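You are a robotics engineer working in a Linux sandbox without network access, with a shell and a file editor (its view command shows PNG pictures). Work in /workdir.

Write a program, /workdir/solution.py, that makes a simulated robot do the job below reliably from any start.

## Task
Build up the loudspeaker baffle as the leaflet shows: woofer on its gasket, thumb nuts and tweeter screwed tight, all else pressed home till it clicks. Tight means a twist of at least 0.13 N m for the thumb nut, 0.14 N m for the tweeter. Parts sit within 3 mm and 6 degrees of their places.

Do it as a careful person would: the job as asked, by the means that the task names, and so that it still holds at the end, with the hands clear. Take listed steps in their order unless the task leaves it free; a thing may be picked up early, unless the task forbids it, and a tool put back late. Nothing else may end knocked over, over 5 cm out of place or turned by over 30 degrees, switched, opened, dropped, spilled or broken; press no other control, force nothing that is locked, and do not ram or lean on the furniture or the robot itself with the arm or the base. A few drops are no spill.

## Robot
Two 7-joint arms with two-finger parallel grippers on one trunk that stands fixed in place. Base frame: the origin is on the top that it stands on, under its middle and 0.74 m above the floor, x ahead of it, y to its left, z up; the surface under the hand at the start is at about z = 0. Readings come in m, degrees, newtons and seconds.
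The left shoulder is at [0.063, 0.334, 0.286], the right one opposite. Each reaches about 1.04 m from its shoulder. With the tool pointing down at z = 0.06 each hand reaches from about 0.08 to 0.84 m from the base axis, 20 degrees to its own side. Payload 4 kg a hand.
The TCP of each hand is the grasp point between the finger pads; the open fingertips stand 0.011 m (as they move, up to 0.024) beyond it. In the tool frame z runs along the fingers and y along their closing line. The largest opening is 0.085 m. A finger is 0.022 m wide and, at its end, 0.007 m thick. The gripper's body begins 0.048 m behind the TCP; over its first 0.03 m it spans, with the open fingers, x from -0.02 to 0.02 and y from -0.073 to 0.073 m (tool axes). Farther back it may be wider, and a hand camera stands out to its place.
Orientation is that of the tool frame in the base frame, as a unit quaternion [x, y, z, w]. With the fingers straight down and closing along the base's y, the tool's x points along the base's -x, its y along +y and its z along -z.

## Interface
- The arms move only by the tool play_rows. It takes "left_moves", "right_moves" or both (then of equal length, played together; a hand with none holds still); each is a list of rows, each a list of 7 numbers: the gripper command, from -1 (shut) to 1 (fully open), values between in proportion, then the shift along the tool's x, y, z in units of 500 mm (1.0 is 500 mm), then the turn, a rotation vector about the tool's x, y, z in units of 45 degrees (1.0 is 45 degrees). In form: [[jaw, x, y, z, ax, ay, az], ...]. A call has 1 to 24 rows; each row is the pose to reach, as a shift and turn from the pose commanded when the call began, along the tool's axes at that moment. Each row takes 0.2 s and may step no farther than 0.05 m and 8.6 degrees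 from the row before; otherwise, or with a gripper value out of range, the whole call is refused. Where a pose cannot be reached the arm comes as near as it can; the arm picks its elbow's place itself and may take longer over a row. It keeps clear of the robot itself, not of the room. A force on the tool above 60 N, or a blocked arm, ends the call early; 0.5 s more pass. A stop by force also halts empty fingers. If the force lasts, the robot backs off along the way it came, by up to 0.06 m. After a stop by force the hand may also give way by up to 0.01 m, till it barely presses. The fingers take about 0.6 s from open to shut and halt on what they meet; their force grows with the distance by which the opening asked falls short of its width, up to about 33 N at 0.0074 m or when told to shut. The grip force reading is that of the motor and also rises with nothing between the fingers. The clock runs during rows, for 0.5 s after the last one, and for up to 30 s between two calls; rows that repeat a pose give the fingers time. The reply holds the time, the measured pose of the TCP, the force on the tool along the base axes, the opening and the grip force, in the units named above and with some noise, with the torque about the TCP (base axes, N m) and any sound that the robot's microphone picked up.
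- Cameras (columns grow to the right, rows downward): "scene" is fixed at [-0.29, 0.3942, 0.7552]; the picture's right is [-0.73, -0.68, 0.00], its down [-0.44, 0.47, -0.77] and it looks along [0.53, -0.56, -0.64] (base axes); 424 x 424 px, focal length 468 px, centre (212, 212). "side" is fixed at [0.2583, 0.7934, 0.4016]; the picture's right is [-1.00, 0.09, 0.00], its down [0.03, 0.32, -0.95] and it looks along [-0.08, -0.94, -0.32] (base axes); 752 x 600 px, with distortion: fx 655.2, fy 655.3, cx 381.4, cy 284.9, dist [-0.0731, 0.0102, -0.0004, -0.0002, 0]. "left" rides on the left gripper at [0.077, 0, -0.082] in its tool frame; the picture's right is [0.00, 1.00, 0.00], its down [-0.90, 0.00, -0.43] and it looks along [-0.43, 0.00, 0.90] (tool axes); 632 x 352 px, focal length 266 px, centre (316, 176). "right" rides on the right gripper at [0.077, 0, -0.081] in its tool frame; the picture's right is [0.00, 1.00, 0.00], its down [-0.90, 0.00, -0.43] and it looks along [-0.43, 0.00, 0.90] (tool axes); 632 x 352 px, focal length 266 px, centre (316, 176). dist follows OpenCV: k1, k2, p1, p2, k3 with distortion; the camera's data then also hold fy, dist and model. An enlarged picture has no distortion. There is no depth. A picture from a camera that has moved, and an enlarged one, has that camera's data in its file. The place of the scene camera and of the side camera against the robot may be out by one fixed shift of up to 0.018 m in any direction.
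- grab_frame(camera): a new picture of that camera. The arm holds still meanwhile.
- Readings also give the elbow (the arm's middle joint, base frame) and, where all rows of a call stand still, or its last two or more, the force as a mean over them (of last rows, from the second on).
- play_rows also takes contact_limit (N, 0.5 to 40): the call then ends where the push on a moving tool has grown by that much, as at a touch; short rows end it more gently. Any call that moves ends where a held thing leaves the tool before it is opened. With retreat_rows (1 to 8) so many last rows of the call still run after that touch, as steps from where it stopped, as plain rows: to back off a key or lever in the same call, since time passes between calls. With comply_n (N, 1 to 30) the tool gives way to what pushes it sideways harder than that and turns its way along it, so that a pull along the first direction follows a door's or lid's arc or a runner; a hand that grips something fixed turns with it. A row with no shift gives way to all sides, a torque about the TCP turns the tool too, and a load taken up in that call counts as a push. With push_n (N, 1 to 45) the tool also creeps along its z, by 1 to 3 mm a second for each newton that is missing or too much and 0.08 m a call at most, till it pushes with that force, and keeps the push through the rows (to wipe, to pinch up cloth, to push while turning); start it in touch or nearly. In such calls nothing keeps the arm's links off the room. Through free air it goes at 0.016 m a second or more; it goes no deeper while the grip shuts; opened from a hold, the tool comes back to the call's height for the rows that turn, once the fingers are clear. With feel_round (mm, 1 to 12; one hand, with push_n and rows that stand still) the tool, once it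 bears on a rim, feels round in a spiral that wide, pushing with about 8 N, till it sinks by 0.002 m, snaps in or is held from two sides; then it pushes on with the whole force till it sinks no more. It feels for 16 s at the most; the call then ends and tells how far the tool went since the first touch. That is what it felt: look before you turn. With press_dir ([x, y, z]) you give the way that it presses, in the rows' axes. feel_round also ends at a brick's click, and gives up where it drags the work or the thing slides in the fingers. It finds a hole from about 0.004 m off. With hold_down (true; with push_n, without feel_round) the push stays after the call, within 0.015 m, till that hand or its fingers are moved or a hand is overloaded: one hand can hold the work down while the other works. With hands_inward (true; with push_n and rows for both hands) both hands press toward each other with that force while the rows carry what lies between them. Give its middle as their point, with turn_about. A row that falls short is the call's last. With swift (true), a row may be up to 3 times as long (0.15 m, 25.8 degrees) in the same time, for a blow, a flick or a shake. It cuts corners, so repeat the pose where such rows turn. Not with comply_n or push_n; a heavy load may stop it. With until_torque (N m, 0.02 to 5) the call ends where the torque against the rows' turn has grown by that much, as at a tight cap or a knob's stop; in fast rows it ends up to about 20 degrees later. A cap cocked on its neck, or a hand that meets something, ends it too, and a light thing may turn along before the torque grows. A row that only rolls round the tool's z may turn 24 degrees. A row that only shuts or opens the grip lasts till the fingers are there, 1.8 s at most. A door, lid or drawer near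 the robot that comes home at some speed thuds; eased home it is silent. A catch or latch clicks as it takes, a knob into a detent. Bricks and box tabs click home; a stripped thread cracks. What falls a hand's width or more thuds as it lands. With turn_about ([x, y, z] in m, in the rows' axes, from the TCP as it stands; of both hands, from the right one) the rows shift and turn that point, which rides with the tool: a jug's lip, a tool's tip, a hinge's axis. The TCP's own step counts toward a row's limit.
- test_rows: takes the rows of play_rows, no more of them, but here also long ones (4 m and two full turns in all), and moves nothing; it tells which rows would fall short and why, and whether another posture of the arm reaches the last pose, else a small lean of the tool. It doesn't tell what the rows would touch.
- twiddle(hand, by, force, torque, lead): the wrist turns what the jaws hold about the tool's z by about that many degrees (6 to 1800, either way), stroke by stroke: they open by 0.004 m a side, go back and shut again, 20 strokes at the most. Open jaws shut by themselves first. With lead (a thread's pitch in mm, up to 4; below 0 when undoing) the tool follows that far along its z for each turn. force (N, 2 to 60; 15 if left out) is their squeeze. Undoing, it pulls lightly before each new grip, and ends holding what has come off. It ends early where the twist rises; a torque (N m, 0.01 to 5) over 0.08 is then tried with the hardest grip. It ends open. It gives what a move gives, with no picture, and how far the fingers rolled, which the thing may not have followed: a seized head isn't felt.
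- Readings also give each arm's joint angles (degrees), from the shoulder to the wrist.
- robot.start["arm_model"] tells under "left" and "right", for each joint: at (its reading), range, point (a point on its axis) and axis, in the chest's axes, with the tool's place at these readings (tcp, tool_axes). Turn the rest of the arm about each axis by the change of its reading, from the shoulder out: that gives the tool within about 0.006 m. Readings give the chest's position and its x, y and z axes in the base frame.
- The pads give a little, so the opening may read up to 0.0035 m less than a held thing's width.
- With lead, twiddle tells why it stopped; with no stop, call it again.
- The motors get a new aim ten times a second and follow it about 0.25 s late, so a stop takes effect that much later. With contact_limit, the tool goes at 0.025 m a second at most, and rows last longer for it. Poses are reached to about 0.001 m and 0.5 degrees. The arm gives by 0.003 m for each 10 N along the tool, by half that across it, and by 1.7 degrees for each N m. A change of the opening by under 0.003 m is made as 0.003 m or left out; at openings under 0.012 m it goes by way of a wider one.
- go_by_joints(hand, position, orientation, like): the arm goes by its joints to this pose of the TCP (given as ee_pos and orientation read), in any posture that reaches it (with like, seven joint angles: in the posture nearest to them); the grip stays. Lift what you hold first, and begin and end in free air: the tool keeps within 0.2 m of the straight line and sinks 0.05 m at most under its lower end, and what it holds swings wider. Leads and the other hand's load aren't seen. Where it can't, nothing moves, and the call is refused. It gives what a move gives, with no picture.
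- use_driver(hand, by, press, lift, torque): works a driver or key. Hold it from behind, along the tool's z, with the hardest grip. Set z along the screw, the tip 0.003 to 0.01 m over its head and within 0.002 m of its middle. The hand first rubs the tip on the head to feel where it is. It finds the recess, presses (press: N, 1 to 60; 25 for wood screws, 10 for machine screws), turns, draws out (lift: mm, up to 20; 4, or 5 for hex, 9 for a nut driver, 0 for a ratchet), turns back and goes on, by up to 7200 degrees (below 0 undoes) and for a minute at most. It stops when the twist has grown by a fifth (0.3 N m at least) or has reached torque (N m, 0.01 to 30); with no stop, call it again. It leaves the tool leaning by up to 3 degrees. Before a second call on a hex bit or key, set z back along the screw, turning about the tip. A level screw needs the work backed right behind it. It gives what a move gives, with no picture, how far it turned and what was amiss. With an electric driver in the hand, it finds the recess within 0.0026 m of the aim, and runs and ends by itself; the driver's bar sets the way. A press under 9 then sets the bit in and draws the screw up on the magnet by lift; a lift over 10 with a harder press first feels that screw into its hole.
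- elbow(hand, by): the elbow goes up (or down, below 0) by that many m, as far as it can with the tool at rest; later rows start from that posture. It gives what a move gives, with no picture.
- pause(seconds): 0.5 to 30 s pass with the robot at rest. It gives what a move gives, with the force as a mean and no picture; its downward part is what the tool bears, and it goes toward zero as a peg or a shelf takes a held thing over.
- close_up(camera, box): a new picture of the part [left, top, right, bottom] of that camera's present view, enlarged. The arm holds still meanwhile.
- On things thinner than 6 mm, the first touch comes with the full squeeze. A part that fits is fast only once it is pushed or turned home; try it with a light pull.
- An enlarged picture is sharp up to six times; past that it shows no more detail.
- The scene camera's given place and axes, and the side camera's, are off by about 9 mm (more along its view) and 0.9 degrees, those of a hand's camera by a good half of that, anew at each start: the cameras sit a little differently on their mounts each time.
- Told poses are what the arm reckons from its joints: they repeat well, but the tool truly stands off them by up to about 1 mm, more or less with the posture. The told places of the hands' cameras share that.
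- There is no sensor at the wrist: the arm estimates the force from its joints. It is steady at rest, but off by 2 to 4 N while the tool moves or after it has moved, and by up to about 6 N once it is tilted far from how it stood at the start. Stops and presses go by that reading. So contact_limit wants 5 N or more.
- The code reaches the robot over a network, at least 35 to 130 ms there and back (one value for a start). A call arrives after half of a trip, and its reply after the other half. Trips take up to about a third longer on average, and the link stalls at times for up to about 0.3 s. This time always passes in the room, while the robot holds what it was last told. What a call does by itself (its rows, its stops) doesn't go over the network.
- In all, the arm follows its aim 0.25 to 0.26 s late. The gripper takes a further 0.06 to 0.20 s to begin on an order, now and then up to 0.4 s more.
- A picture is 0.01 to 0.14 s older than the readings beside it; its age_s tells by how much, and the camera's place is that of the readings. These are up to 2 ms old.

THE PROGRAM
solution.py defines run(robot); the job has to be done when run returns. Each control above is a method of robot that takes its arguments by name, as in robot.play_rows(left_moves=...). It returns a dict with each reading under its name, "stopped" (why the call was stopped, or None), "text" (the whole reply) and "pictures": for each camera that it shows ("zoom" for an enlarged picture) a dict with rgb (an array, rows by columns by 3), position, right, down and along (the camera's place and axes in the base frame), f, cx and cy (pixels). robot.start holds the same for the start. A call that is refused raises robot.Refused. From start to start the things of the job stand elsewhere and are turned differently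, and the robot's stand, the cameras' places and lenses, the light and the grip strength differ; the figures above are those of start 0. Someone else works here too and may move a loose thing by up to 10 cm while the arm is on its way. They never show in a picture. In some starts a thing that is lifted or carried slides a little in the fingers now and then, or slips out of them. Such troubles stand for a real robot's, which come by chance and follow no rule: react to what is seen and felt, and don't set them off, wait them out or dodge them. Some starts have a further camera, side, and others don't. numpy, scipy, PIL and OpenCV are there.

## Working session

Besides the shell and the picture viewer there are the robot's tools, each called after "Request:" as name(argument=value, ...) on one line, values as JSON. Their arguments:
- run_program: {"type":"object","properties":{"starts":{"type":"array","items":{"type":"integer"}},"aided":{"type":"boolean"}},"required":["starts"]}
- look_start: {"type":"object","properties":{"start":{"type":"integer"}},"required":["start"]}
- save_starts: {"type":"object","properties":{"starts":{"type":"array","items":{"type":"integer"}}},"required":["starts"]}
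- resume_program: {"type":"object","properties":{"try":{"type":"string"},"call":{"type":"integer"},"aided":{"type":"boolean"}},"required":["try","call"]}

Start 0 reads:
time_s: 0.0
left_ee_pos: [0.5421, -0.0366, 0.2979]
left_orientation: [0.0, 1.0, 0.0, 0.0]
left_force: [0.0, 0.0, 0.0]
left_moment: [0.0, 0.0, 0.0]
left_gripper_width: 0.0853
left_gripper_force: 0.1
left_joint angles: [33.9, 44.4, -9.4, 42.5, 6.5, 93.5, 139.8]
left_elbow: [0.3069, 0.1711, 0.5869]
right_ee_pos: [0.4163, -0.52, 0.2735]
right_orientation: [0.003, 1.0, 0.002, 0.002]
right_force: [0.0, 0.0, 0.0]
right_moment: [0.0, 0.0, 0.0]
right_gripper_width: 0.0853
right_gripper_force: 0.1
right_joint angles: [-0.5, 16.4, 36.6, 96.4, -10.5, 70.5, -140.8]
right_elbow: [0.182, -0.338, 0.688]
chest position: [0.0, -0.0, 0.2857]
chest axes: [[1.0, 0.0, 0.0], [0.0, 1.0, 0.0], [0.0, 0.0, 1.0]]
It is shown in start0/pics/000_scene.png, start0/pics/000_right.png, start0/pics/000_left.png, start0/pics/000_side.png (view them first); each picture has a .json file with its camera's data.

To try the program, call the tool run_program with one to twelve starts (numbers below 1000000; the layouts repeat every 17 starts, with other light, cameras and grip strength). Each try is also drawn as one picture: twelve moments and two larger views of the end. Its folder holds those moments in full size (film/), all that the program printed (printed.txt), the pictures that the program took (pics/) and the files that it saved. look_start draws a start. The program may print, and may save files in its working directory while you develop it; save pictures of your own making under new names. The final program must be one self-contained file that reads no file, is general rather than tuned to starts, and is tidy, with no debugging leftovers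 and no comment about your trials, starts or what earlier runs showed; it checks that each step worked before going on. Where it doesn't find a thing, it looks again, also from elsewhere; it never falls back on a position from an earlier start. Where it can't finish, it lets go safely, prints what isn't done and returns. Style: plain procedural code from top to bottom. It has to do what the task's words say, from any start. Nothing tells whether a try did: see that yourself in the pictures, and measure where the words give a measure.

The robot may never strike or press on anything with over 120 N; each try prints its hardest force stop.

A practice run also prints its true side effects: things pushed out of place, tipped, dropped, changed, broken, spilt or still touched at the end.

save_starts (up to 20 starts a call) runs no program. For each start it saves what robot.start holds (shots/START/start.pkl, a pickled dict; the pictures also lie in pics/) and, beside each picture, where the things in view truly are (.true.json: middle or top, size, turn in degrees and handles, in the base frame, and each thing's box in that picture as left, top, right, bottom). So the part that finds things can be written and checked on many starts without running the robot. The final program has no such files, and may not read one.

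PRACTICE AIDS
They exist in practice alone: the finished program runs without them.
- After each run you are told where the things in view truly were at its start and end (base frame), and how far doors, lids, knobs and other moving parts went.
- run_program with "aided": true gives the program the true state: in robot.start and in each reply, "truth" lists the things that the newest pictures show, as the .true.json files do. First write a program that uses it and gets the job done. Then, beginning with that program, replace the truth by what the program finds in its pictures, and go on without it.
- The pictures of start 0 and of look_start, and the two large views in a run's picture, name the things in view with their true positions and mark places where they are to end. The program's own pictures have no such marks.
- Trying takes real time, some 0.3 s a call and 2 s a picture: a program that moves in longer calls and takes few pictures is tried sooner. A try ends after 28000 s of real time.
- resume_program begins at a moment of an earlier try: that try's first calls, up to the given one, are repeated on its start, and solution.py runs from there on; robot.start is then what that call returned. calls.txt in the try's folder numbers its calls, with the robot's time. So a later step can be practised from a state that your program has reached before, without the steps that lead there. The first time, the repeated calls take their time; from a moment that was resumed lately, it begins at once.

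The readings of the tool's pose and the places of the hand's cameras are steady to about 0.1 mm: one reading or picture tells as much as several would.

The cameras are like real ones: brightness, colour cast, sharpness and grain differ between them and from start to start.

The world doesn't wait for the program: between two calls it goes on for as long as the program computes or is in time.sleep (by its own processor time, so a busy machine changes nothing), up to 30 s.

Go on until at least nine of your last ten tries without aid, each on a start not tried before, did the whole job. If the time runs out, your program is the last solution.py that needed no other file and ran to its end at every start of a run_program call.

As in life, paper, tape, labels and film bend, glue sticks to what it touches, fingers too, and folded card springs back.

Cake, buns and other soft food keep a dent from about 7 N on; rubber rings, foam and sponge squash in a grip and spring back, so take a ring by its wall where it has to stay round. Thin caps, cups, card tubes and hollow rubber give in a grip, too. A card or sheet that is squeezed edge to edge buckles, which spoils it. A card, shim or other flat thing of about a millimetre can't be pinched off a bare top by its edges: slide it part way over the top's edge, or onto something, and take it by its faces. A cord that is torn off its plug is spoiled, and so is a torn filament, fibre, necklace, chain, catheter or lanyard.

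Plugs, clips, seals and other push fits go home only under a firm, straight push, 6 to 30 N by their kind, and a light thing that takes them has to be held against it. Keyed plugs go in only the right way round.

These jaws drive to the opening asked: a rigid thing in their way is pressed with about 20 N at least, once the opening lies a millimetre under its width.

```bash
cd /workdir; ls -laR . | head -60; cat start0/pics/*.json; nproc; python3 -c "import sys,cv2,scipy,numpy;print(sys.version,cv2.__version__,scipy.__version__,numpy.__version__)"
```

```text
.:
total 16
drwxr-xr-x  4 agent agent 4096 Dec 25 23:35 .
drwxr-xr-x 22 root  root  4096 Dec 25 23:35 ..
drwxr-xr-x  2 agent agent 4096 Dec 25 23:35 pics
drwxr-xr-x  3 agent agent 4096 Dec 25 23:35 start0

./pics:
total 8
drwxr-xr-x 2 agent agent 4096 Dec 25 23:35 .
drwxr-xr-x 4 agent agent 4096 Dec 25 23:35 ..

./start0:
total 12
drwxr-xr-x 3 agent agent 4096 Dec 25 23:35 .
drwxr-xr-x 4 agent agent 4096 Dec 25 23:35 ..
drwxr-xr-x 2 agent agent 4096 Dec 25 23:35 pics

./start0/pics:
total 1664
drwxr-xr-x 2 agent agent   4096 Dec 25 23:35 .
drwxr-xr-x 3 agent agent   4096 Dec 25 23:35 ..
-rw-r--r-- 1 agent agent    194 Jan  1  1970 000_left.json
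-rw-r--r-- 1 agent agent 359486 Jan  1  1970 000_left.png
-rw-r--r-- 1 agent agent    195 Jan  1  1970 000_right.json
-rw-r--r-- 1 agent agent 336574 Jan  1  1970 000_right.png
-rw-r--r-- 1 agent agent    196 Jan  1  1970 000_scene.json
-rw-r--r-- 1 agent agent 286789 Jan  1  1970 000_scene.png
-rw-r--r-- 1 agent agent    276 Jan  1  1970 000_side.json
-rw-r--r-- 1 agent agent 686198 Jan  1  1970 000_side.png
{"position": [0.4642, -0.0367, 0.3792], "right": [-0.0002, 1.0, 0.0005], "down": [0.9025, -0.0, 0.4308], "along": [0.4308, 0.0005, -0.9025], "f": 266.0, "cx": 316.0, "cy": 176.0, "age_s": 0.046}{"position": [0.3398, -0.5204, 0.3551], "right": [0.0051, 1.0, 0.0032], "down": [0.9006, -0.006, 0.4346], "along": [0.4346, 0.0006, -0.9006], "f": 266.0, "cx": 316.0, "cy": 176.0, "age_s": 0.028}{"position": [-0.29, 0.3942, 0.7552], "right": [-0.7293, -0.6842, 0.0], "down": [-0.4372, 0.4661, -0.7692], "along": [0.5263, -0.561, -0.639], "f": 468.4, "cx": 212.0, "cy": 212.0, "age_s": 0.076}{"position": [0.2583, 0.7934, 0.4016], "right": [-0.996, 0.089, 0.0], "down": [0.0288, 0.3222, -0.9462], "along": [-0.0842, -0.9425, -0.3235], "f": 655.2, "cx": 381.4, "cy": 284.9, "fy": 655.3, "dist": [-0.0731, 0.0102, -0.0004, -0.0002, 0], "model": "radial", "age_s": 0.102}2
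3.13.15 (main, Aug  5 2026, 12:25:43) [GCC 15.3.0] 4.12.0 1.16.1 2.3.5
```

View /workdir/start0/pics/000_scene.png

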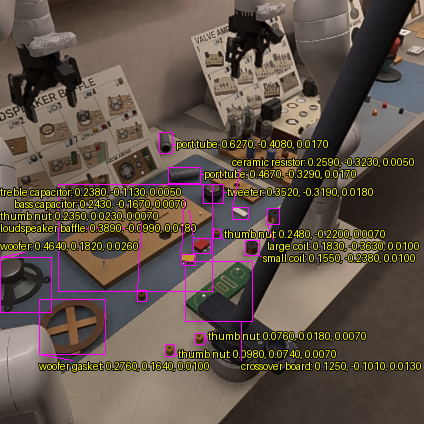

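View /workdir/start0/pics/000_right.png

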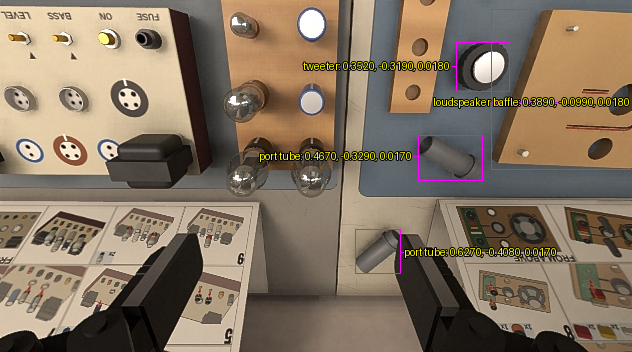

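View /workdir/start0/pics/000_left.png

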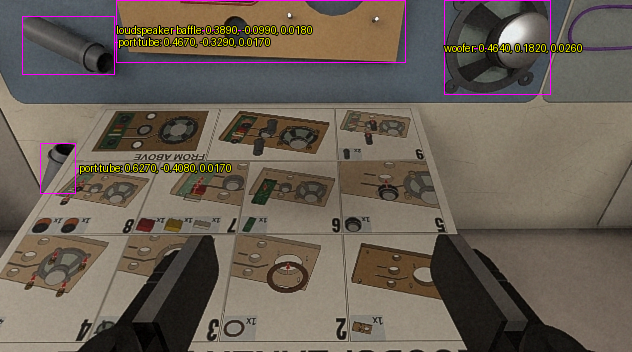

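View /workdir/start0/pics/000_side.png

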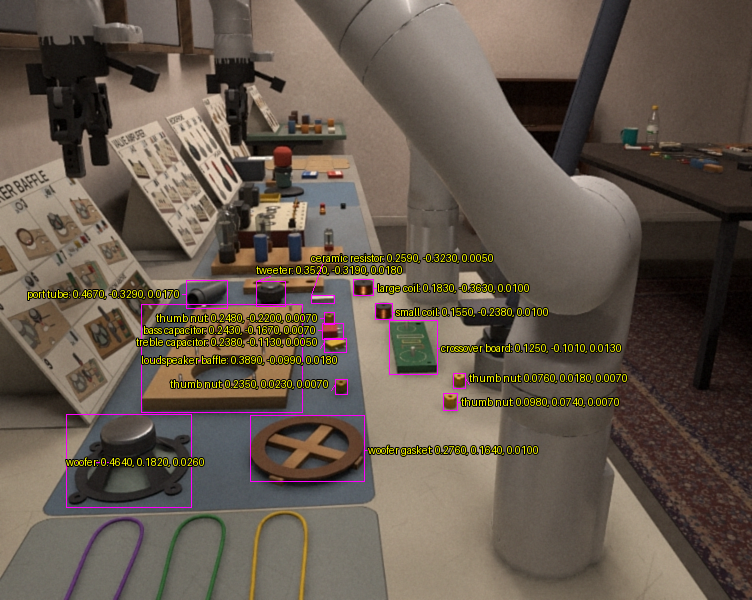

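Request:
save_starts(starts=[0,1,2,3,4,5,6,7,8,9,10,11,12,13,14,15,16])

```text
shots/0: start.pkl, pics/000_scene.true.json, pics/000_right.true.json, pics/000_left.true.json, pics/000_side.true.json
shots/1: start.pkl, pics/000_scene.true.json, pics/000_right.true.json, pics/000_left.true.json, pics/000_side.true.json
shots/2: start.pkl, pics/000_scene.true.json, pics/000_right.true.json, pics/000_left.true.json, pics/000_side.true.json
shots/3: start.pkl, pics/000_scene.true.json, pics/000_right.true.json, pics/000_left.true.json, pics/000_side.true.json
shots/4: start.pkl, pics/000_scene.true.json, pics/000_right.true.json, pics/000_left.true.json, pics/000_side.true.json
shots/5: start.pkl, pics/000_scene.true.json, pics/000_right.true.json, pics/000_left.true.json, pics/000_side.true.json
shots/6: start.pkl, pics/000_scene.true.json, pics/000_right.true.json, pics/000_left.true.json, pics/000_side.true.json
shots/7: start.pkl, pics/000_scene.true.json, pics/000_right.true.json, pics/000_left.true.json, pics/000_side.true.json
shots/8: start.pkl, pics/000_scene.true.json, pics/000_right.true.json, pics/000_left.true.json, pics/000_side.true.json
shots/9: start.pkl, pics/000_scene.true.json, pics/000_right.true.json, pics/000_left.true.json, pics/000_side.true.json
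shots/10: start.pkl, pics/000_scene.true.json, pics/000_right.true.json, pics/000_left.true.json, pics/000_side.true.json
shots/11: start.pkl, pics/000_scene.true.json, pics/000_right.true.json, pics/000_left.true.json, pics/000_side.true.json
shots/12: start.pkl, pics/000_scene.true.json, pics/000_right.true.json, pics/000_left.true.json, pics/000_side.true.json
shots/13: start.pkl, pics/000_scene.true.json, pics/000_right.true.json, pics/000_left.true.json, pics/000_side.true.json
shots/14: start.pkl, pics/000_scene.true.json, pics/000_right.true.json, pics/000_left.true.json, pics/000_side.true.json
shots/15: start.pkl, pics/000_scene.true.json, pics/000_right.true.json, pics/000_left.true.json, pics/000_side.true.json
shots/16: start.pkl, pics/000_scene.true.json, pics/000_right.true.json, pics/000_left.true.json, pics/000_side.true.json
```

```bash
cd /workdir; ls -R shots | head -40; cat shots/0/pics/*scene*.true.json; python3 -c "
import pickle
d=pickle.load(open('shots/0/start.pkl','rb'))
for k,v in d.items():
    if k!='pictures': print(k,v)
for k,v in d['pictures'].items(): print(k,{a:(b if a!='rgb' else b.shape) for a,b in v.items()})
"
```

```text
shots:
0
1
10
11
12
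13
14
15
16
2
3
4
5
6
7
8
9

shots/0:
pics
start.pkl

shots/0/pics:
000_left.json
000_left.png
000_left.true.json
000_right.json
000_right.png
000_right.true.json
000_scene.json
000_scene.png
000_scene.true.json
000_side.json
000_side.png
000_side.true.json

shots/1:
pics
start.pkl
{"time_s": 0.0, "things": [{"name": "loudspeaker baffle", "centre": [0.389, -0.099, 0.018], "size": [0.32, 0.18, 0.035], "yaw": -92.0, "tilt": 0, "foot_top_z": [0.0, 0.035], "box": [58, 184, 212, 291]}, {"name": "woofer gasket", "centre": [0.276, 0.164, 0.01], "size": [0.126, 0.126, 0.003], "yaw": 106.0, "tilt": 0, "foot_top_z": [0.008, 0.011], "box": [39, 299, 105, 354]}, {"name": "woofer", "centre": [0.464, 0.182, 0.026], "size": [0.12, 0.12, 0.052], "yaw": -84.0, "tilt": 0, "foot_top_z": [0.0, 0.052], "box": [0, 257, 51, 312]}, {"name": "thumb nut", "centre": [0.098, 0.074, 0.007], "size": [0.017, 0.017, 0.014], "yaw": -100.0, "tilt": 0, "foot_top_z": [0.0, 0.014], "box": [165, 344, 174, 356]}, {"name": "thumb nut", "centre": [0.235, 0.023, 0.007], "size": [0.017, 0.017, 0.014], "yaw": -71.0, "tilt": 0, "foot_top_z": [0.0, 0.014], "box": [137, 290, 146, 301]}, {"name": "thumb nut", "centre": [0.076, 0.018, 0.007], "size": [0.017, 0.017, 0.014], "yaw": 120.0, "tilt": 0, "foot_top_z": [0.0, 0.014], "box": [195, 333, 204, 344]}, {"name": "thumb nut", "centre": [0.248, -0.22, 0.007], "size": [0.017, 0.017, 0.014], "yaw": -125.0, "tilt": 0, "foot_top_z": [0.0, 0.014], "box": [213, 229, 220, 238]}, {"name": "tweeter", "centre": [0.352, -0.319, 0.018], "size": [0.052, 0.052, 0.036], "yaw": 106.0, "tilt": 0, "foot_top_z": [0.0, 0.036], "box": [203, 184, 223, 203]}, {"name": "port tube", "centre": [0.627, -0.408, 0.017], "size": [0.036, 0.036, 0.08], "yaw": -38.0, "tilt": 93, "foot_top_z": [-0.003,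 0.037], "box": [159, 132, 172, 153]}, {"name": "port tube", "centre": [0.467, -0.329, 0.017], "size": [0.036, 0.036, 0.08], "yaw": -117.0, "tilt": 93, "foot_top_z": [-0.003, 0.037], "box": [168, 167, 200, 183]}, {"name": "crossover board", "centre": [0.125, -0.101, 0.013], "size": [0.056, 0.16, 0.026], "yaw": 178.0, "tilt": 0, "foot_top_z": [0.0, 0.026], "box": [185, 261, 252, 321]}, {"name": "large coil", "centre": [0.183, -0.363, 0.01], "size": [0.038, 0.038, 0.02], "yaw": -122.0, "tilt": 0, "foot_top_z": [0.0, 0.02], "box": [267, 208, 279, 224]}, {"name": "small coil", "centre": [0.155, -0.238, 0.01], "size": [0.029, 0.029, 0.02], "yaw": 109.0, "tilt": 0, "foot_top_z": [0.0, 0.02], "box": [245, 240, 259, 255]}, {"name": "bass capacitor", "centre": [0.243, -0.167, 0.007], "size": [0.032, 0.013, 0.033], "yaw": 90.0, "tilt": 90, "foot_top_z": [0.0, 0.013], "box": [193, 238, 210, 253]}, {"name": "treble capacitor", "centre": [0.238, -0.113, 0.005], "size": [0.027, 0.01, 0.028], "yaw": 32.0, "tilt": 90, "foot_top_z": [0.0, 0.01], "box": [181, 254, 195, 265]}, {"name": "ceramic resistor", "centre": [0.259, -0.323, 0.005], "size": [0.04, 0.009, 0.024], "yaw": -180.0, "tilt": 90, "foot_top_z": [0.0, 0.009], "box": [232, 207, 248, 219]}]}stopped None
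text time_s: 0.0
left_ee_pos: [0.5421, -0.0366, 0.2979]
left_orientation: [0.0, 1.0, 0.0, 0.0]
left_force: [0.0, 0.0, 0.0]
left_moment: [0.0, 0.0, 0.0]
left_gripper_width: 0.0853
left_gripper_force: 0.1
left_joint angles: [33.9, 44.4, -9.4, 42.5, 6.5, 93.5, 139.8]
left_elbow: [0.3069, 0.1711, 0.5869]
right_ee_pos: [0.4163, -0.52, 0.2735]
right_orientation: [0.003, 1.0, 0.002, 0.002]
right_force: [0.0, 0.0, 0.0]
right_moment: [0.0, 0.0, 0.0]
right_gripper_width: 0.0853
right_gripper_force: 0.1
right_joint angles: [-0.5, 16.4, 36.6, 96.4, -10.5, 70.5, -140.8]
right_elbow: [0.182, -0.338, 0.688]
chest position: [0.0, -0.0, 0.2857]
chest axes: [[1.0, 0.0, 0.0], [0.0, 1.0, 0.0], [0.0, 0.0, 1.0]]
time_s 0.0
left_ee_pos [0.5421, -0.0366, 0.2979]
left_orientation [0.0, 1.0, 0.0, 0.0]
left_force [0.0, 0.0, 0.0]
left_moment [0.0, 0.0, 0.0]
left_gripper_width 0.0853
left_gripper_force 0.1
left_joint angles [33.9, 44.4, -9.4, 42.5, 6.5, 93.5, 139.8]
left_elbow [0.3069, 0.1711, 0.5869]
right_ee_pos [0.4163, -0.52, 0.2735]
right_orientation [0.003, 1.0, 0.002, 0.002]
right_force [0.0, 0.0, 0.0]
right_moment [0.0, 0.0, 0.0]
right_gripper_width 0.0853
right_gripper_force 0.1
right_joint angles [-0.5, 16.4, 36.6, 96.4, -10.5, 70.5, -140.8]
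right_elbow [0.182, -0.338, 0.688]
chest position [0.0, -0.0, 0.2857]
chest axes [[1.0, 0.0, 0.0], [0.0, 1.0, 0.0], [0.0, 0.0, 1.0]]
arm_model {'left': {'at': [33.88, 44.39, -9.36, 42.47, 6.55, 93.52, 139.81], 'range': [[-175.0, 175.0], [-126.0, 126.0], [-175.0, 175.0], [2.0, 145.0], [-175.0, 175.0], [-117.0, 117.0], [-175.0, 175.0]], 'point': [[0.06, 0.33, -0.1283], [0.063, 0.3345, 0.0], [0.1887, 0.2577, 0.1504], [0.3068, 0.1709, 0.3015], [0.4616, 0.0318, 0.3149], [0.5422, -0.0365, 0.3214], [0.5421, -0.0366, 0.1539]], 'axis': [[0.0, 0.0, -1.0], [0.5574, 0.8302, 0.0], [0.5807, -0.3899, 0.7146], [0.6464, 0.7544, -0.1137], [0.7625, -0.6441, 0.0611], [0.6453, 0.7639, 0.0001], [-0.0002, 0.0002, -1.0]], 'slides': [False, False, False, False, False, False, False], 'tcp': [0.5421, -0.0366, 0.0119], 'tool_axes': [[-1.0, -0.0001, 0.0002], [-0.0001, 1.0, 0.0002], [-0.0002, 0.0002, -1.0]]}, 'right': {'at': [-0.53, 16.38, 36.59, 96.4, -10.53, 70.55, -140.78], 'range': [[-175.0, 175.0], [-126.0, 126.0], [-175.0, 175.0], [2.0, 145.0], [-175.0, 175.0], [-117.0, 117.0], [-175.0, 175.0]], 'point': [[0.06, -0.33, -0.1283], [0.06, -0.3354, 0.0], [0.1192, -0.3423, 0.2019], [0.1822, -0.3378, 0.4027], [0.3378, -0.4575, 0.3324], [0.4151, -0.5209, 0.2972], [0.4158, -0.5203, 0.1298]], 'axis': [[0.0, 0.0, 1.0], [0.0092, 1.0, 0.0], [-0.2819, 0.0026, -0.9594], [0.5793, 0.7976, -0.1681], [-0.7286, 0.5991, 0.332], [0.6363, 0.7714, 0.0044], [-0.0037, -0.0026, 1.0]], 'slides': [False, False, False, False, False, False, False], 'tcp': [0.4163, -0.5199, -0.0123], 'tool_axes': [[-1.0, 0.0052, -0.0037], [0.0052, 1.0, 0.0027], [0.0037, 0.0026, -1.0]]}}
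scene {'position': array([-0.29  ,  0.3942,  0.7552]), 'right': array([-0.7293, -0.6842,  0.    ]), 'down': array([-0.4372,  0.4661, -0.7692]), 'along': array([ 0.5263, -0.561 , -0.639 ]), 'f': 468.4, 'cx': 212.0, 'cy': 212.0, 'age_s': 0.076, 'rgb': (424, 424, 3)}
right {'position': array([ 0.3398, -0.5204,  0.3551]), 'right': array([0.0051, 1.    , 0.0032]), 'down': array([ 0.9006, -0.006 ,  0.4346]), 'along': array([ 4.346e-01,  6.000e-04, -9.006e-01]), 'f': 266.0, 'cx': 316.0, 'cy': 176.0, 'age_s': 0.028, 'rgb': (352, 632, 3)}
left {'position': array([ 0.4642, -0.0367,  0.3792]), 'right': array([-2.e-04,  1.e+00,  5.e-04]), 'down': array([ 0.9025, -0.    ,  0.4308]), 'along': array([ 4.308e-01,  5.000e-04, -9.025e-01]), 'f': 266.0, 'cx': 316.0, 'cy': 176.0, 'age_s': 0.046, 'rgb': (352, 632, 3)}
side {'position': array([0.2583, 0.7934, 0.4016]), 'right': array([-0.996,  0.089,  0.   ]), 'down': array([ 0.0288,  0.3222, -0.9462]), 'along': array([-0.0842, -0.9425, -0.3235]), 'f': 655.2, 'cx': 381.4, 'cy': 284.9, 'fy': 655.3, 'dist': array([-0.0731,  0.0102, -0.0004, -0.0002,  0.    ]), 'model': 'radial', 'age_s': 0.102, 'rgb': (600, 752, 3)}
```

```bash
cd /workdir; mkdir -p tools; cat > tools/summ.py <<'E'
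import pickle,json,glob
import numpy as np
for s in range(17):
    d=pickle.load(open(f'shots/{s}/start.pkl','rb'))
    print('== start',s,'L',d['left_ee_pos'],d['left_orientation'],'R',d['right_ee_pos'],d['right_orientation'],list(d['pictures']), 'chest',d['chest position'])
    th={}
    for f in glob.glob(f'shots/{s}/pics/*.true.json'):
        for t in json.load(open(f))['things']:
            th[(t['name'],tuple(t['centre']))]=t
    for k in sorted(th):
        t=th[k]; print('   ',t['name'],t['centre'],t['size'],t['yaw'],t['tilt'],t['foot_top_z'], {a:b for a,b in t.items() if a not in('name','centre','size','yaw','tilt','foot_top_z','box')} or '')
E
python3 tools/summ.py > summ.txt; head -120 summ.txt; grep == summ.txt
python3 -c "
from PIL import Image
W=Image.new('RGB',(424*5,424*4))
for s in range(17):
    W.paste(Image.open(f'shots/{s}/pics/000_scene.png').resize((424,424)),((s%5)*424,(s//5)*424))
W.save('pics/scenes.png')
"
```

```text
== start 0 L [0.5421, -0.0366, 0.2979] [0.0, 1.0, 0.0, 0.0] R [0.4163, -0.52, 0.2735] [0.003, 1.0, 0.002, 0.002] ['scene', 'right', 'left', 'side'] chest [0.0, -0.0, 0.2857]
    bass capacitor [0.243, -0.167, 0.007] [0.032, 0.013, 0.033] 90.0 90 [0.0, 0.013] 
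    ceramic resistor [0.259, -0.323, 0.005] [0.04, 0.009, 0.024] -180.0 90 [0.0, 0.009] 
    crossover board [0.125, -0.101, 0.013] [0.056, 0.16, 0.026] 178.0 0 [0.0, 0.026] 
    large coil [0.183, -0.363, 0.01] [0.038, 0.038, 0.02] -122.0 0 [0.0, 0.02] 
    loudspeaker baffle [0.389, -0.099, 0.018] [0.32, 0.18, 0.035] -92.0 0 [0.0, 0.035] 
    port tube [0.467, -0.329, 0.017] [0.036, 0.036, 0.08] -117.0 93 [-0.003, 0.037] 
    port tube [0.627, -0.408, 0.017] [0.036, 0.036, 0.08] -38.0 93 [-0.003, 0.037] 
    small coil [0.155, -0.238, 0.01] [0.029, 0.029, 0.02] 109.0 0 [0.0, 0.02] 
    thumb nut [0.076, 0.018, 0.007] [0.017, 0.017, 0.014] 120.0 0 [0.0, 0.014] 
    thumb nut [0.098, 0.074, 0.007] [0.017, 0.017, 0.014] -100.0 0 [0.0, 0.014] 
    thumb nut [0.235, 0.023, 0.007] [0.017, 0.017, 0.014] -71.0 0 [0.0, 0.014] 
    thumb nut [0.248, -0.22, 0.007] [0.017, 0.017, 0.014] -125.0 0 [0.0, 0.014] 
    treble capacitor [0.238, -0.113, 0.005] [0.027, 0.01, 0.028] 32.0 90 [0.0, 0.01] 
    tweeter [0.352, -0.319, 0.018] [0.052, 0.052, 0.036] 106.0 0 [0.0, 0.036] 
    woofer [0.464, 0.182, 0.026] [0.12, 0.12, 0.052] -84.0 0 [0.0, 0.052] 
    woofer gasket [0.276, 0.164, 0.01] [0.126, 0.126, 0.003] 106.0 0 [0.008, 0.011] 
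== start 1 L [0.5429, -0.0233, 0.3149] [0.0, 1.0, 0.0, 0.0] R [0.4485, -0.5592, 0.3061] [0.0, 1.0, 0.0, 0.0] ['scene', 'right', 'left', 'side'] chest [0.0001, 0.0001, 0.2858]
    bass capacitor [0.454, -0.298, 0.007] [0.032, 0.013, 0.033] 136.0 90 [0.0, 0.013] 
    ceramic resistor [0.153, -0.273, 0.005] [0.04, 0.009, 0.024] 20.0 90 [0.0, 0.009] 
    crossover board [0.307, -0.3, 0.013] [0.056, 0.16, 0.026] -93.0 0 [0.0, 0.026] 
    large coil [0.503, -0.042, 0.01] [0.038, 0.038, 0.02] -158.0 0 [0.0, 0.02] 
    loudspeaker baffle [0.372, -0.09, 0.018] [0.32, 0.18, 0.035] -90.0 0 [0.0, 0.035] 
    port tube [0.506, -0.198, 0.04] [0.036, 0.036, 0.08] -76.0 0 [0.0, 0.08] 
    port tube [0.64, -0.371, 0.017] [0.036, 0.036, 0.08] -13.0 93 [-0.003, 0.037] 
    small coil [0.179, -0.439, 0.01] [0.029, 0.029, 0.02] 71.0 0 [0.0, 0.02] 
    thumb nut [0.171, 0.009, 0.007] [0.017, 0.017, 0.014] -95.0 0 [0.0, 0.014] 
    thumb nut [0.22, 0.045, 0.007] [0.017, 0.017, 0.014] 111.0 0 [0.0, 0.014] 
    thumb nut [0.245, -0.142, 0.007] [0.017, 0.017, 0.014] 168.0 0 [0.0, 0.014] 
    thumb nut [0.247, -0.067, 0.007] [0.017, 0.017, 0.014] 124.0 0 [0.0, 0.014] 
    treble capacitor [0.149, -0.09, 0.005] [0.027, 0.01, 0.028] 84.0 90 [0.0, 0.01] 
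    tweeter [0.491, -0.366, 0.018] [0.052, 0.052, 0.036] -179.0 0 [0.0, 0.036] 
    woofer [0.465, 0.18, 0.026] [0.12, 0.12, 0.052] -95.0 0 [0.0, 0.052] 
    woofer gasket [0.297, 0.165, 0.01] [0.126, 0.126, 0.003] 90.0 0 [0.008, 0.011] 
== start 2 L [0.5418, -0.0388, 0.3246] [0.0, 1.0, 0.0, 0.0] R [0.4555, -0.4874, 0.2931] [-0.001, 1.0, 0.0, 0.001] ['scene', 'right', 'left', 'side'] chest [-0.0001, -0.0002, 0.2859]
    bass capacitor [0.108, -0.46, 0.007] [0.032, 0.013, 0.033] -40.0 90 [0.0, 0.013] 
    ceramic resistor [0.425, -0.621, 0.005] [0.04, 0.009, 0.024] -101.0 90 [0.0, 0.009] 
    crossover board [0.321, -0.516, 0.013] [0.056, 0.16, 0.026] -88.0 0 [0.0, 0.026] 
    large coil [0.084, -0.558, 0.01] [0.038, 0.038, 0.02] 140.0 0 [0.0, 0.02] 
    loudspeaker baffle [0.372, -0.29, 0.018] [0.32, 0.18, 0.035] -90.0 0 [0.0, 0.035] 
    port tube [0.496, -0.48, 0.017] [0.036, 0.036, 0.08] -97.0 93 [-0.003, 0.037] 
    port tube [0.577, -0.569, 0.017] [0.036, 0.036, 0.08] -40.0 93 [-0.003, 0.037] 
    small coil [0.195, -0.403, 0.01] [0.029, 0.029, 0.02] -1.0 0 [0.0, 0.02] 
    thumb nut [0.107, -0.211, 0.007] [0.017, 0.017, 0.014] -10.0 0 [0.0, 0.014] 
    thumb nut [0.177, -0.341, 0.007] [0.017, 0.017, 0.014] 135.0 0 [0.0, 0.014] 
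    thumb nut [0.216, -0.178, 0.007] [0.017, 0.017, 0.014] -1.0 0 [0.0, 0.014] 
    thumb nut [0.246, -0.429, 0.007] [0.017, 0.017, 0.014] 97.0 0 [0.0, 0.014] 
    treble capacitor [0.181, -0.472, 0.005] [0.027, 0.01, 0.028] -23.0 90 [0.0, 0.01] 
    tweeter [0.482, -0.588, 0.018] [0.052, 0.052, 0.036] -90.0 0 [0.0, 0.036] 
    woofer [0.462, -0.02, 0.026] [0.12, 0.12, 0.052] -90.0 0 [0.0, 0.052] 
    woofer gasket [0.297, -0.035, 0.01] [0.126, 0.126, 0.003] 90.0 0 [0.008, 0.011] 
== start 3 L [0.4564, 0.0574, 0.2566] [0.0, 1.0, 0.0, 0.0] R [0.5271, -0.416, 0.246] [-0.001, 1.0, 0.0, 0.0] ['scene', 'right', 'left', 'side'] chest [-0.0, 0.0001, 0.2857]
    bass capacitor [0.449, -0.067, 0.007] [0.032, 0.013, 0.033] -171.0 90 [0.0, 0.013] 
    ceramic resistor [0.101, -0.224, 0.005] [0.04, 0.009, 0.024] -78.0 90 [0.0, 0.009] 
    crossover board [0.242, -0.255, 0.013] [0.056, 0.16, 0.026] 89.0 0 [0.0, 0.026] 
    large coil [0.419, -0.36, 0.01] [0.038, 0.038, 0.02] -159.0 0 [0.0, 0.02] 
    loudspeaker baffle [0.322, -0.04, 0.018] [0.32, 0.18, 0.035] -90.0 0 [0.0, 0.035] 
    port tube [0.411, -0.276, 0.017] [0.036, 0.036, 0.08] 171.0 93 [-0.003, 0.037] 
    port tube [0.452, -0.22, 0.017] [0.036, 0.036, 0.08] 155.0 93 [-0.003, 0.037] 
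    small coil [0.112, -0.126, 0.01] [0.029, 0.029, 0.02] -105.0 0 [0.0, 0.02] 
    thumb nut [0.096, -0.018, 0.007] [0.017, 0.017, 0.014] -19.0 0 [0.0, 0.014] 
    thumb nut [0.148, 0.036, 0.007] [0.017, 0.017, 0.014] -158.0 0 [0.0, 0.014] 
    thumb nut [0.177, -0.076, 0.007] [0.017, 0.017, 0.014] -52.0 0 [0.0, 0.014] 
    thumb nut [0.452, 0.082, 0.007] [0.017, 0.017, 0.014] -70.0 0 [0.0, 0.014] 
    treble capacitor [0.455, -0.137, 0.005] [0.027, 0.01, 0.028] -62.0 90 [0.0, 0.01] 
    tweeter [0.544, -0.317, 0.018] [0.052, 0.052, 0.036] 80.0 0 [0.0, 0.036] 
    woofer [0.413, 0.207, 0.026] [0.12, 0.12, 0.052] -93.0 0 [0.0, 0.052] 
    woofer gasket [0.219, 0.213, 0.01] [0.126, 0.126, 0.003] 103.0 0 [0.008, 0.011] 
== start 4 L [0.537, -0.0838, 0.2992] [0.0, 1.0, 0.0, 0.0] R [0.3582, -0.5146, 0.3498] [0.0, 1.0, 0.0, 0.0] ['scene', 'right', 'left', 'side'] chest [0.0, -0.0, 0.2857]
    bass capacitor [0.482, -0.632, 0.007] [0.032, 0.013, 0.033] 90.0 90 [0.0, 0.013] 
    ceramic resistor [0.318, -0.654, 0.005] [0.04, 0.009, 0.024] -14.0 90 [0.0, 0.009] 
    crossover board [0.31, -0.508, 0.013] [0.056, 0.16, 0.026] -90.0 0 [0.0, 0.026] 
    large coil [0.131, -0.435, 0.01] [0.038, 0.038, 0.02] 161.0 0 [0.0, 0.02] 
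    loudspeaker baffle [0.431, -0.303, 0.018] [0.32, 0.18, 0.035] -92.0 0 [0.0, 0.035] 
    port tube [0.236, -0.373, 0.017] [0.036, 0.036, 0.08] -31.0 93 [-0.003, 0.037] 
    port tube [0.606, -0.57, 0.017] [0.036, 0.036, 0.08] 142.0 93 [-0.003, 0.037] 
    small coil [0.192, -0.476, 0.01] [0.029, 0.029, 0.02] 156.0 0 [0.0, 0.02] 
    thumb nut [0.137, -0.288, 0.007] [0.017, 0.017, 0.014] -11.0 0 [0.0, 0.014] 
    thumb nut [0.24, -0.269, 0.007] [0.017, 0.017, 0.014] -96.0 0 [0.0, 0.014] 
    thumb nut [0.296, -0.207, 0.007] [0.017, 0.017, 0.014] 66.0 0 [0.0, 0.014] 
    thumb nut [0.308, -0.292, 0.007] [0.017, 0.017, 0.014] 52.0 0 [0.0, 0.014] 
    treble capacitor [0.114, -0.526, 0.005] [0.027, 0.01, 0.028] -6.0 90 [0.0, 0.01] 
    tweeter [0.474, -0.524, 0.018] [0.052, 0.052, 0.036] -127.0 0 [0.0, 0.036] 
    woofer [0.469, -0.008, 0.026] [0.12, 0.12, 0.052] -88.0 0 [0.0, 0.052] 
    woofer gasket [0.241, -0.034, 0.01] [0.126, 0.126, 0.003] 101.0 0 [0.008, 0.011] 
== start 5 L [0.5436, -0.0159, 0.3283] [0.001, 1.0, -0.003, -0.002] R [0.4591, -0.5985, 0.268] [0.0, 1.0, 0.0, 0.0] ['scene', 'right', 'left', 'side'] chest [0.0002, -0.0, 0.2859]
    bass capacitor [0.602, -0.58, 0.007] [0.032, 0.013, 0.033] 91.0 90 [0.0, 0.013] 
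    ceramic resistor [0.371, -0.632, 0.005] [0.04, 0.009, 0.024] -18.0 90 [0.0, 0.009] 
    crossover board [0.342, -0.501, 0.013] [0.056, 0.16, 0.026] -86.0 0 [0.0, 0.026] 
    large coil [0.148, -0.388, 0.01] [0.038, 0.038, 0.02] -54.0 0 [0.0, 0.02] 
    loudspeaker baffle [0.372, -0.29, 0.018] [0.32, 0.18, 0.035] -90.0 0 [0.0, 0.035] 
    port tube [0.103, -0.474, 0.017] [0.036, 0.036, 0.08] -16.0 93 [-0.003, 0.037] 
    port tube [0.506, -0.341, 0.016] [0.036, 0.036, 0.08] -44.0 92 [-0.009, 0.041] 
    small coil [0.179, -0.235, 0.01] [0.029, 0.029, 0.02] 79.0 0 [0.0, 0.02] 
    thumb nut [0.202, -0.36, 0.007] [0.017, 0.017, 0.014] 63.0 0 [0.0, 0.014] 
    thumb nut [0.231, -0.415, 0.007] [0.017, 0.017, 0.014] -161.0 0 [0.0, 0.014] 
    thumb nut [0.234, -0.253, 0.007] [0.017, 0.017, 0.014] -96.0 0 [0.0, 0.014] 
    thumb nut [0.51, -0.215, 0.007] [0.017, 0.017, 0.014] 179.0 0 [0.0, 0.014] 
    treble capacitor [0.476, -0.515, 0.005] [0.027, 0.01, 0.028] -61.0 90 [0.0, 0.01] 
    tweeter [0.46, -0.613, 0.018] [0.052, 0.052, 0.036] 116.0 0 [0.0, 0.036] 
    woofer [0.465, -0.024, 0.026] [0.12, 0.12, 0.052] -89.0 0 [0.0, 0.052] 
    woofer gasket [0.189, -0.053, 0.01] [0.126, 0.126, 0.003] 101.0 0 [0.008, 0.011] 
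== start 6 L [0.5424, -0.0367, 0.2884] [-0.001, 1.0, 0.0, 0.0] R [0.423, -0.4355, 0.3341] [0.0, 1.0, 0.0, 0.0] ['scene', 'right', 'left', 'side'] chest [0.0001, 0.0001, 0.2856]
    bass capacitor [0.485, -0.418, 0.007] [0.032, 0.013, 0.033] 111.0 90 [0.0, 0.013] 
    ceramic resistor [0.326, -0.454, 0.005] [0.04, 0.009, 0.024] 77.0 90 [0.0, 0.009] 
    crossover board [0.275, -0.307, 0.013] [0.056, 0.16, 0.026] -83.0 0 [0.0, 0.026] 
    large coil [0.155, -0.401, 0.01] [0.038, 0.038, 0.02] -76.0 0 [0.0, 0.02] 
    loudspeaker baffle [0.372, -0.09, 0.018] [0.32, 0.18, 0.035] -90.0 0 [0.0, 0.035] 
    port tube [0.438, -0.308, 0.017] [0.036, 0.036, 0.08] -91.0 93 [-0.003, 0.037] 
    port tube [0.518, -0.352, 0.04] [0.036, 0.036, 0.08] -85.0 0 [0.0, 0.08] 
    small coil [0.501, -0.178, 0.01] [0.029, 0.029, 0.02] -97.0 0 [0.0, 0.02] 
    thumb nut [0.148, 0.112, 0.007] [0.017, 0.017, 0.014] -86.0 0 [0.0, 0.014] 
    thumb nut [0.151, -0.177, 0.007] [0.017, 0.017, 0.014] -51.0 0 [0.0, 0.014] 
    thumb nut [0.231, -0.24, 0.007] [0.017, 0.017, 0.014] -10.0 0 [0.0, 0.014] 
    thumb nut [0.501, 0.05, 0.007] [0.017, 0.017, 0.014] 137.0 0 [0.0, 0.014] 
    treble capacitor [0.22, -0.056, 0.005] [0.027, 0.01, 0.028] 11.0 90 [0.0, 0.01] 
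    tweeter [0.656, -0.371, 0.018] [0.052, 0.052, 0.036] -162.0 0 [0.0, 0.036] 
    woofer [0.466, 0.179, 0.026] [0.12, 0.12, 0.052] -90.0 0 [0.0, 0.052] 
    woofer gasket [0.297, 0.165, 0.01] [0.126, 0.126, 0.003] 90.0 0 [0.008, 0.011] 
== start 7 L [0.3721, -0.0558, 0.3424] [0.0, 1.0, 0.0, 0.0] R [0.4132, -0.6351, 0.2664] [0.0, 1.0, 0.0, 0.0] ['scene', 'right', 'left', 'side'] chest [-0.0001, -0.0, 0.2859]
== start 0 L [0.5421, -0.0366, 0.2979] [0.0, 1.0, 0.0, 0.0] R [0.4163, -0.52, 0.2735] [0.003, 1.0, 0.002, 0.002] ['scene', 'right', 'left', 'side'] chest [0.0, -0.0, 0.2857]
== start 1 L [0.5429, -0.0233, 0.3149] [0.0, 1.0, 0.0, 0.0] R [0.4485, -0.5592, 0.3061] [0.0, 1.0, 0.0, 0.0] ['scene', 'right', 'left', 'side'] chest [0.0001, 0.0001, 0.2858]
== start 2 L [0.5418, -0.0388, 0.3246] [0.0, 1.0, 0.0, 0.0] R [0.4555, -0.4874, 0.2931] [-0.001, 1.0, 0.0, 0.001] ['scene', 'right', 'left', 'side'] chest [-0.0001, -0.0002, 0.2859]
== start 3 L [0.4564, 0.0574, 0.2566] [0.0, 1.0, 0.0, 0.0] R [0.5271, -0.416, 0.246] [-0.001, 1.0, 0.0, 0.0] ['scene', 'right', 'left', 'side'] chest [-0.0, 0.0001, 0.2857]
== start 4 L [0.537, -0.0838, 0.2992] [0.0, 1.0, 0.0, 0.0] R [0.3582, -0.5146, 0.3498] [0.0, 1.0, 0.0, 0.0] ['scene', 'right', 'left', 'side'] chest [0.0, -0.0, 0.2857]
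== start 5 L [0.5436, -0.0159, 0.3283] [0.001, 1.0, -0.003, -0.002] R [0.4591, -0.5985, 0.268] [0.0, 1.0, 0.0, 0.0] ['scene', 'right', 'left', 'side'] chest [0.0002, -0.0, 0.2859]
== start 6 L [0.5424, -0.0367, 0.2884] [-0.001, 1.0, 0.0, 0.0] R [0.423, -0.4355, 0.3341] [0.0, 1.0, 0.0, 0.0] ['scene', 'right', 'left', 'side'] chest [0.0001, 0.0001, 0.2856]
== start 7 L [0.3721, -0.0558, 0.3424] [0.0, 1.0, 0.0, 0.0] R [0.4132, -0.6351, 0.2664] [0.0, 1.0, 0.0, 0.0] ['scene', 'right', 'left', 'side'] chest [-0.0001, -0.0, 0.2859]
== start 8 L [0.5419, -0.0425, 0.2812] [0.0, 1.0, 0.0, 0.001] R [0.4269, -0.6086, 0.2502] [0.0, 1.0, 0.0, 0.0] ['scene', 'right', 'left', 'side'] chest [-0.0, 0.0001, 0.2857]
== start 9 L [0.3759, 0.0204, 0.2631] [0.0, 1.0, 0.0, 0.0] R [0.4652, -0.461, 0.2749] [0.0, 1.0, 0.0, 0.0] ['scene', 'right', 'left', 'side'] chest [0.0001, 0.0, 0.286]
== start 10 L [0.5423, 0.0294, 0.2926] [0.0, 1.0, 0.0, 0.0] R [0.4979, -0.4479, 0.2692] [-0.001, 1.0, 0.0, 0.0] ['scene', 'right', 'left', 'side'] chest [0.0001, 0.0001, 0.2858]
== start 11 L [0.542, -0.0452, 0.2875] [-0.001, 1.0, 0.0, 0.0] R [0.4013, -0.4808, 0.2929] [0.0, 1.0, 0.001, 0.0] ['scene', 'right', 'left', 'side'] chest [0.0, -0.0001, 0.2858]
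== start 12 L [0.376, 0.0079, 0.2735] [0.001, 1.0, 0.0, 0.0] R [0.3677, -0.4813, 0.3311] [-0.001, 1.0, 0.0, 0.0] ['scene', 'right', 'left', 'side'] chest [0.0, -0.0, 0.2858]
== start 13 L [0.3757, 0.0231, 0.2698] [-0.001, 1.0, 0.0, 0.0] R [0.4202, -0.4653, 0.3198] [0.0, 1.0, 0.0, 0.0] ['scene', 'right', 'left', 'side'] chest [0.0002, -0.0, 0.2857]
== start 14 L [0.5434, -0.0238, 0.2966] [-0.001, 1.0, -0.001, 0.001] R [0.4989, -0.4427, 0.3061] [-0.002, 1.0, 0.0, 0.0] ['scene', 'right', 'left', 'side'] chest [-0.0001, 0.0001, 0.2858]
== start 15 L [0.3761, -0.0046, 0.2421] [-0.001, 1.0, 0.0, 0.0] R [0.3877, -0.5096, 0.3257] [-0.001, 1.0, 0.0, 0.001] ['scene', 'right', 'left', 'side'] chest [0.0, -0.0001, 0.286]
== start 16 L [0.5428, 0.0253, 0.3019] [0.0, 1.0, 0.0, 0.0] R [0.3716, -0.2713, 0.3434] [0.001, 1.0, 0.0, 0.001] ['scene', 'right', 'left', 'side'] chest [0.0, -0.0001, 0.2859]
```

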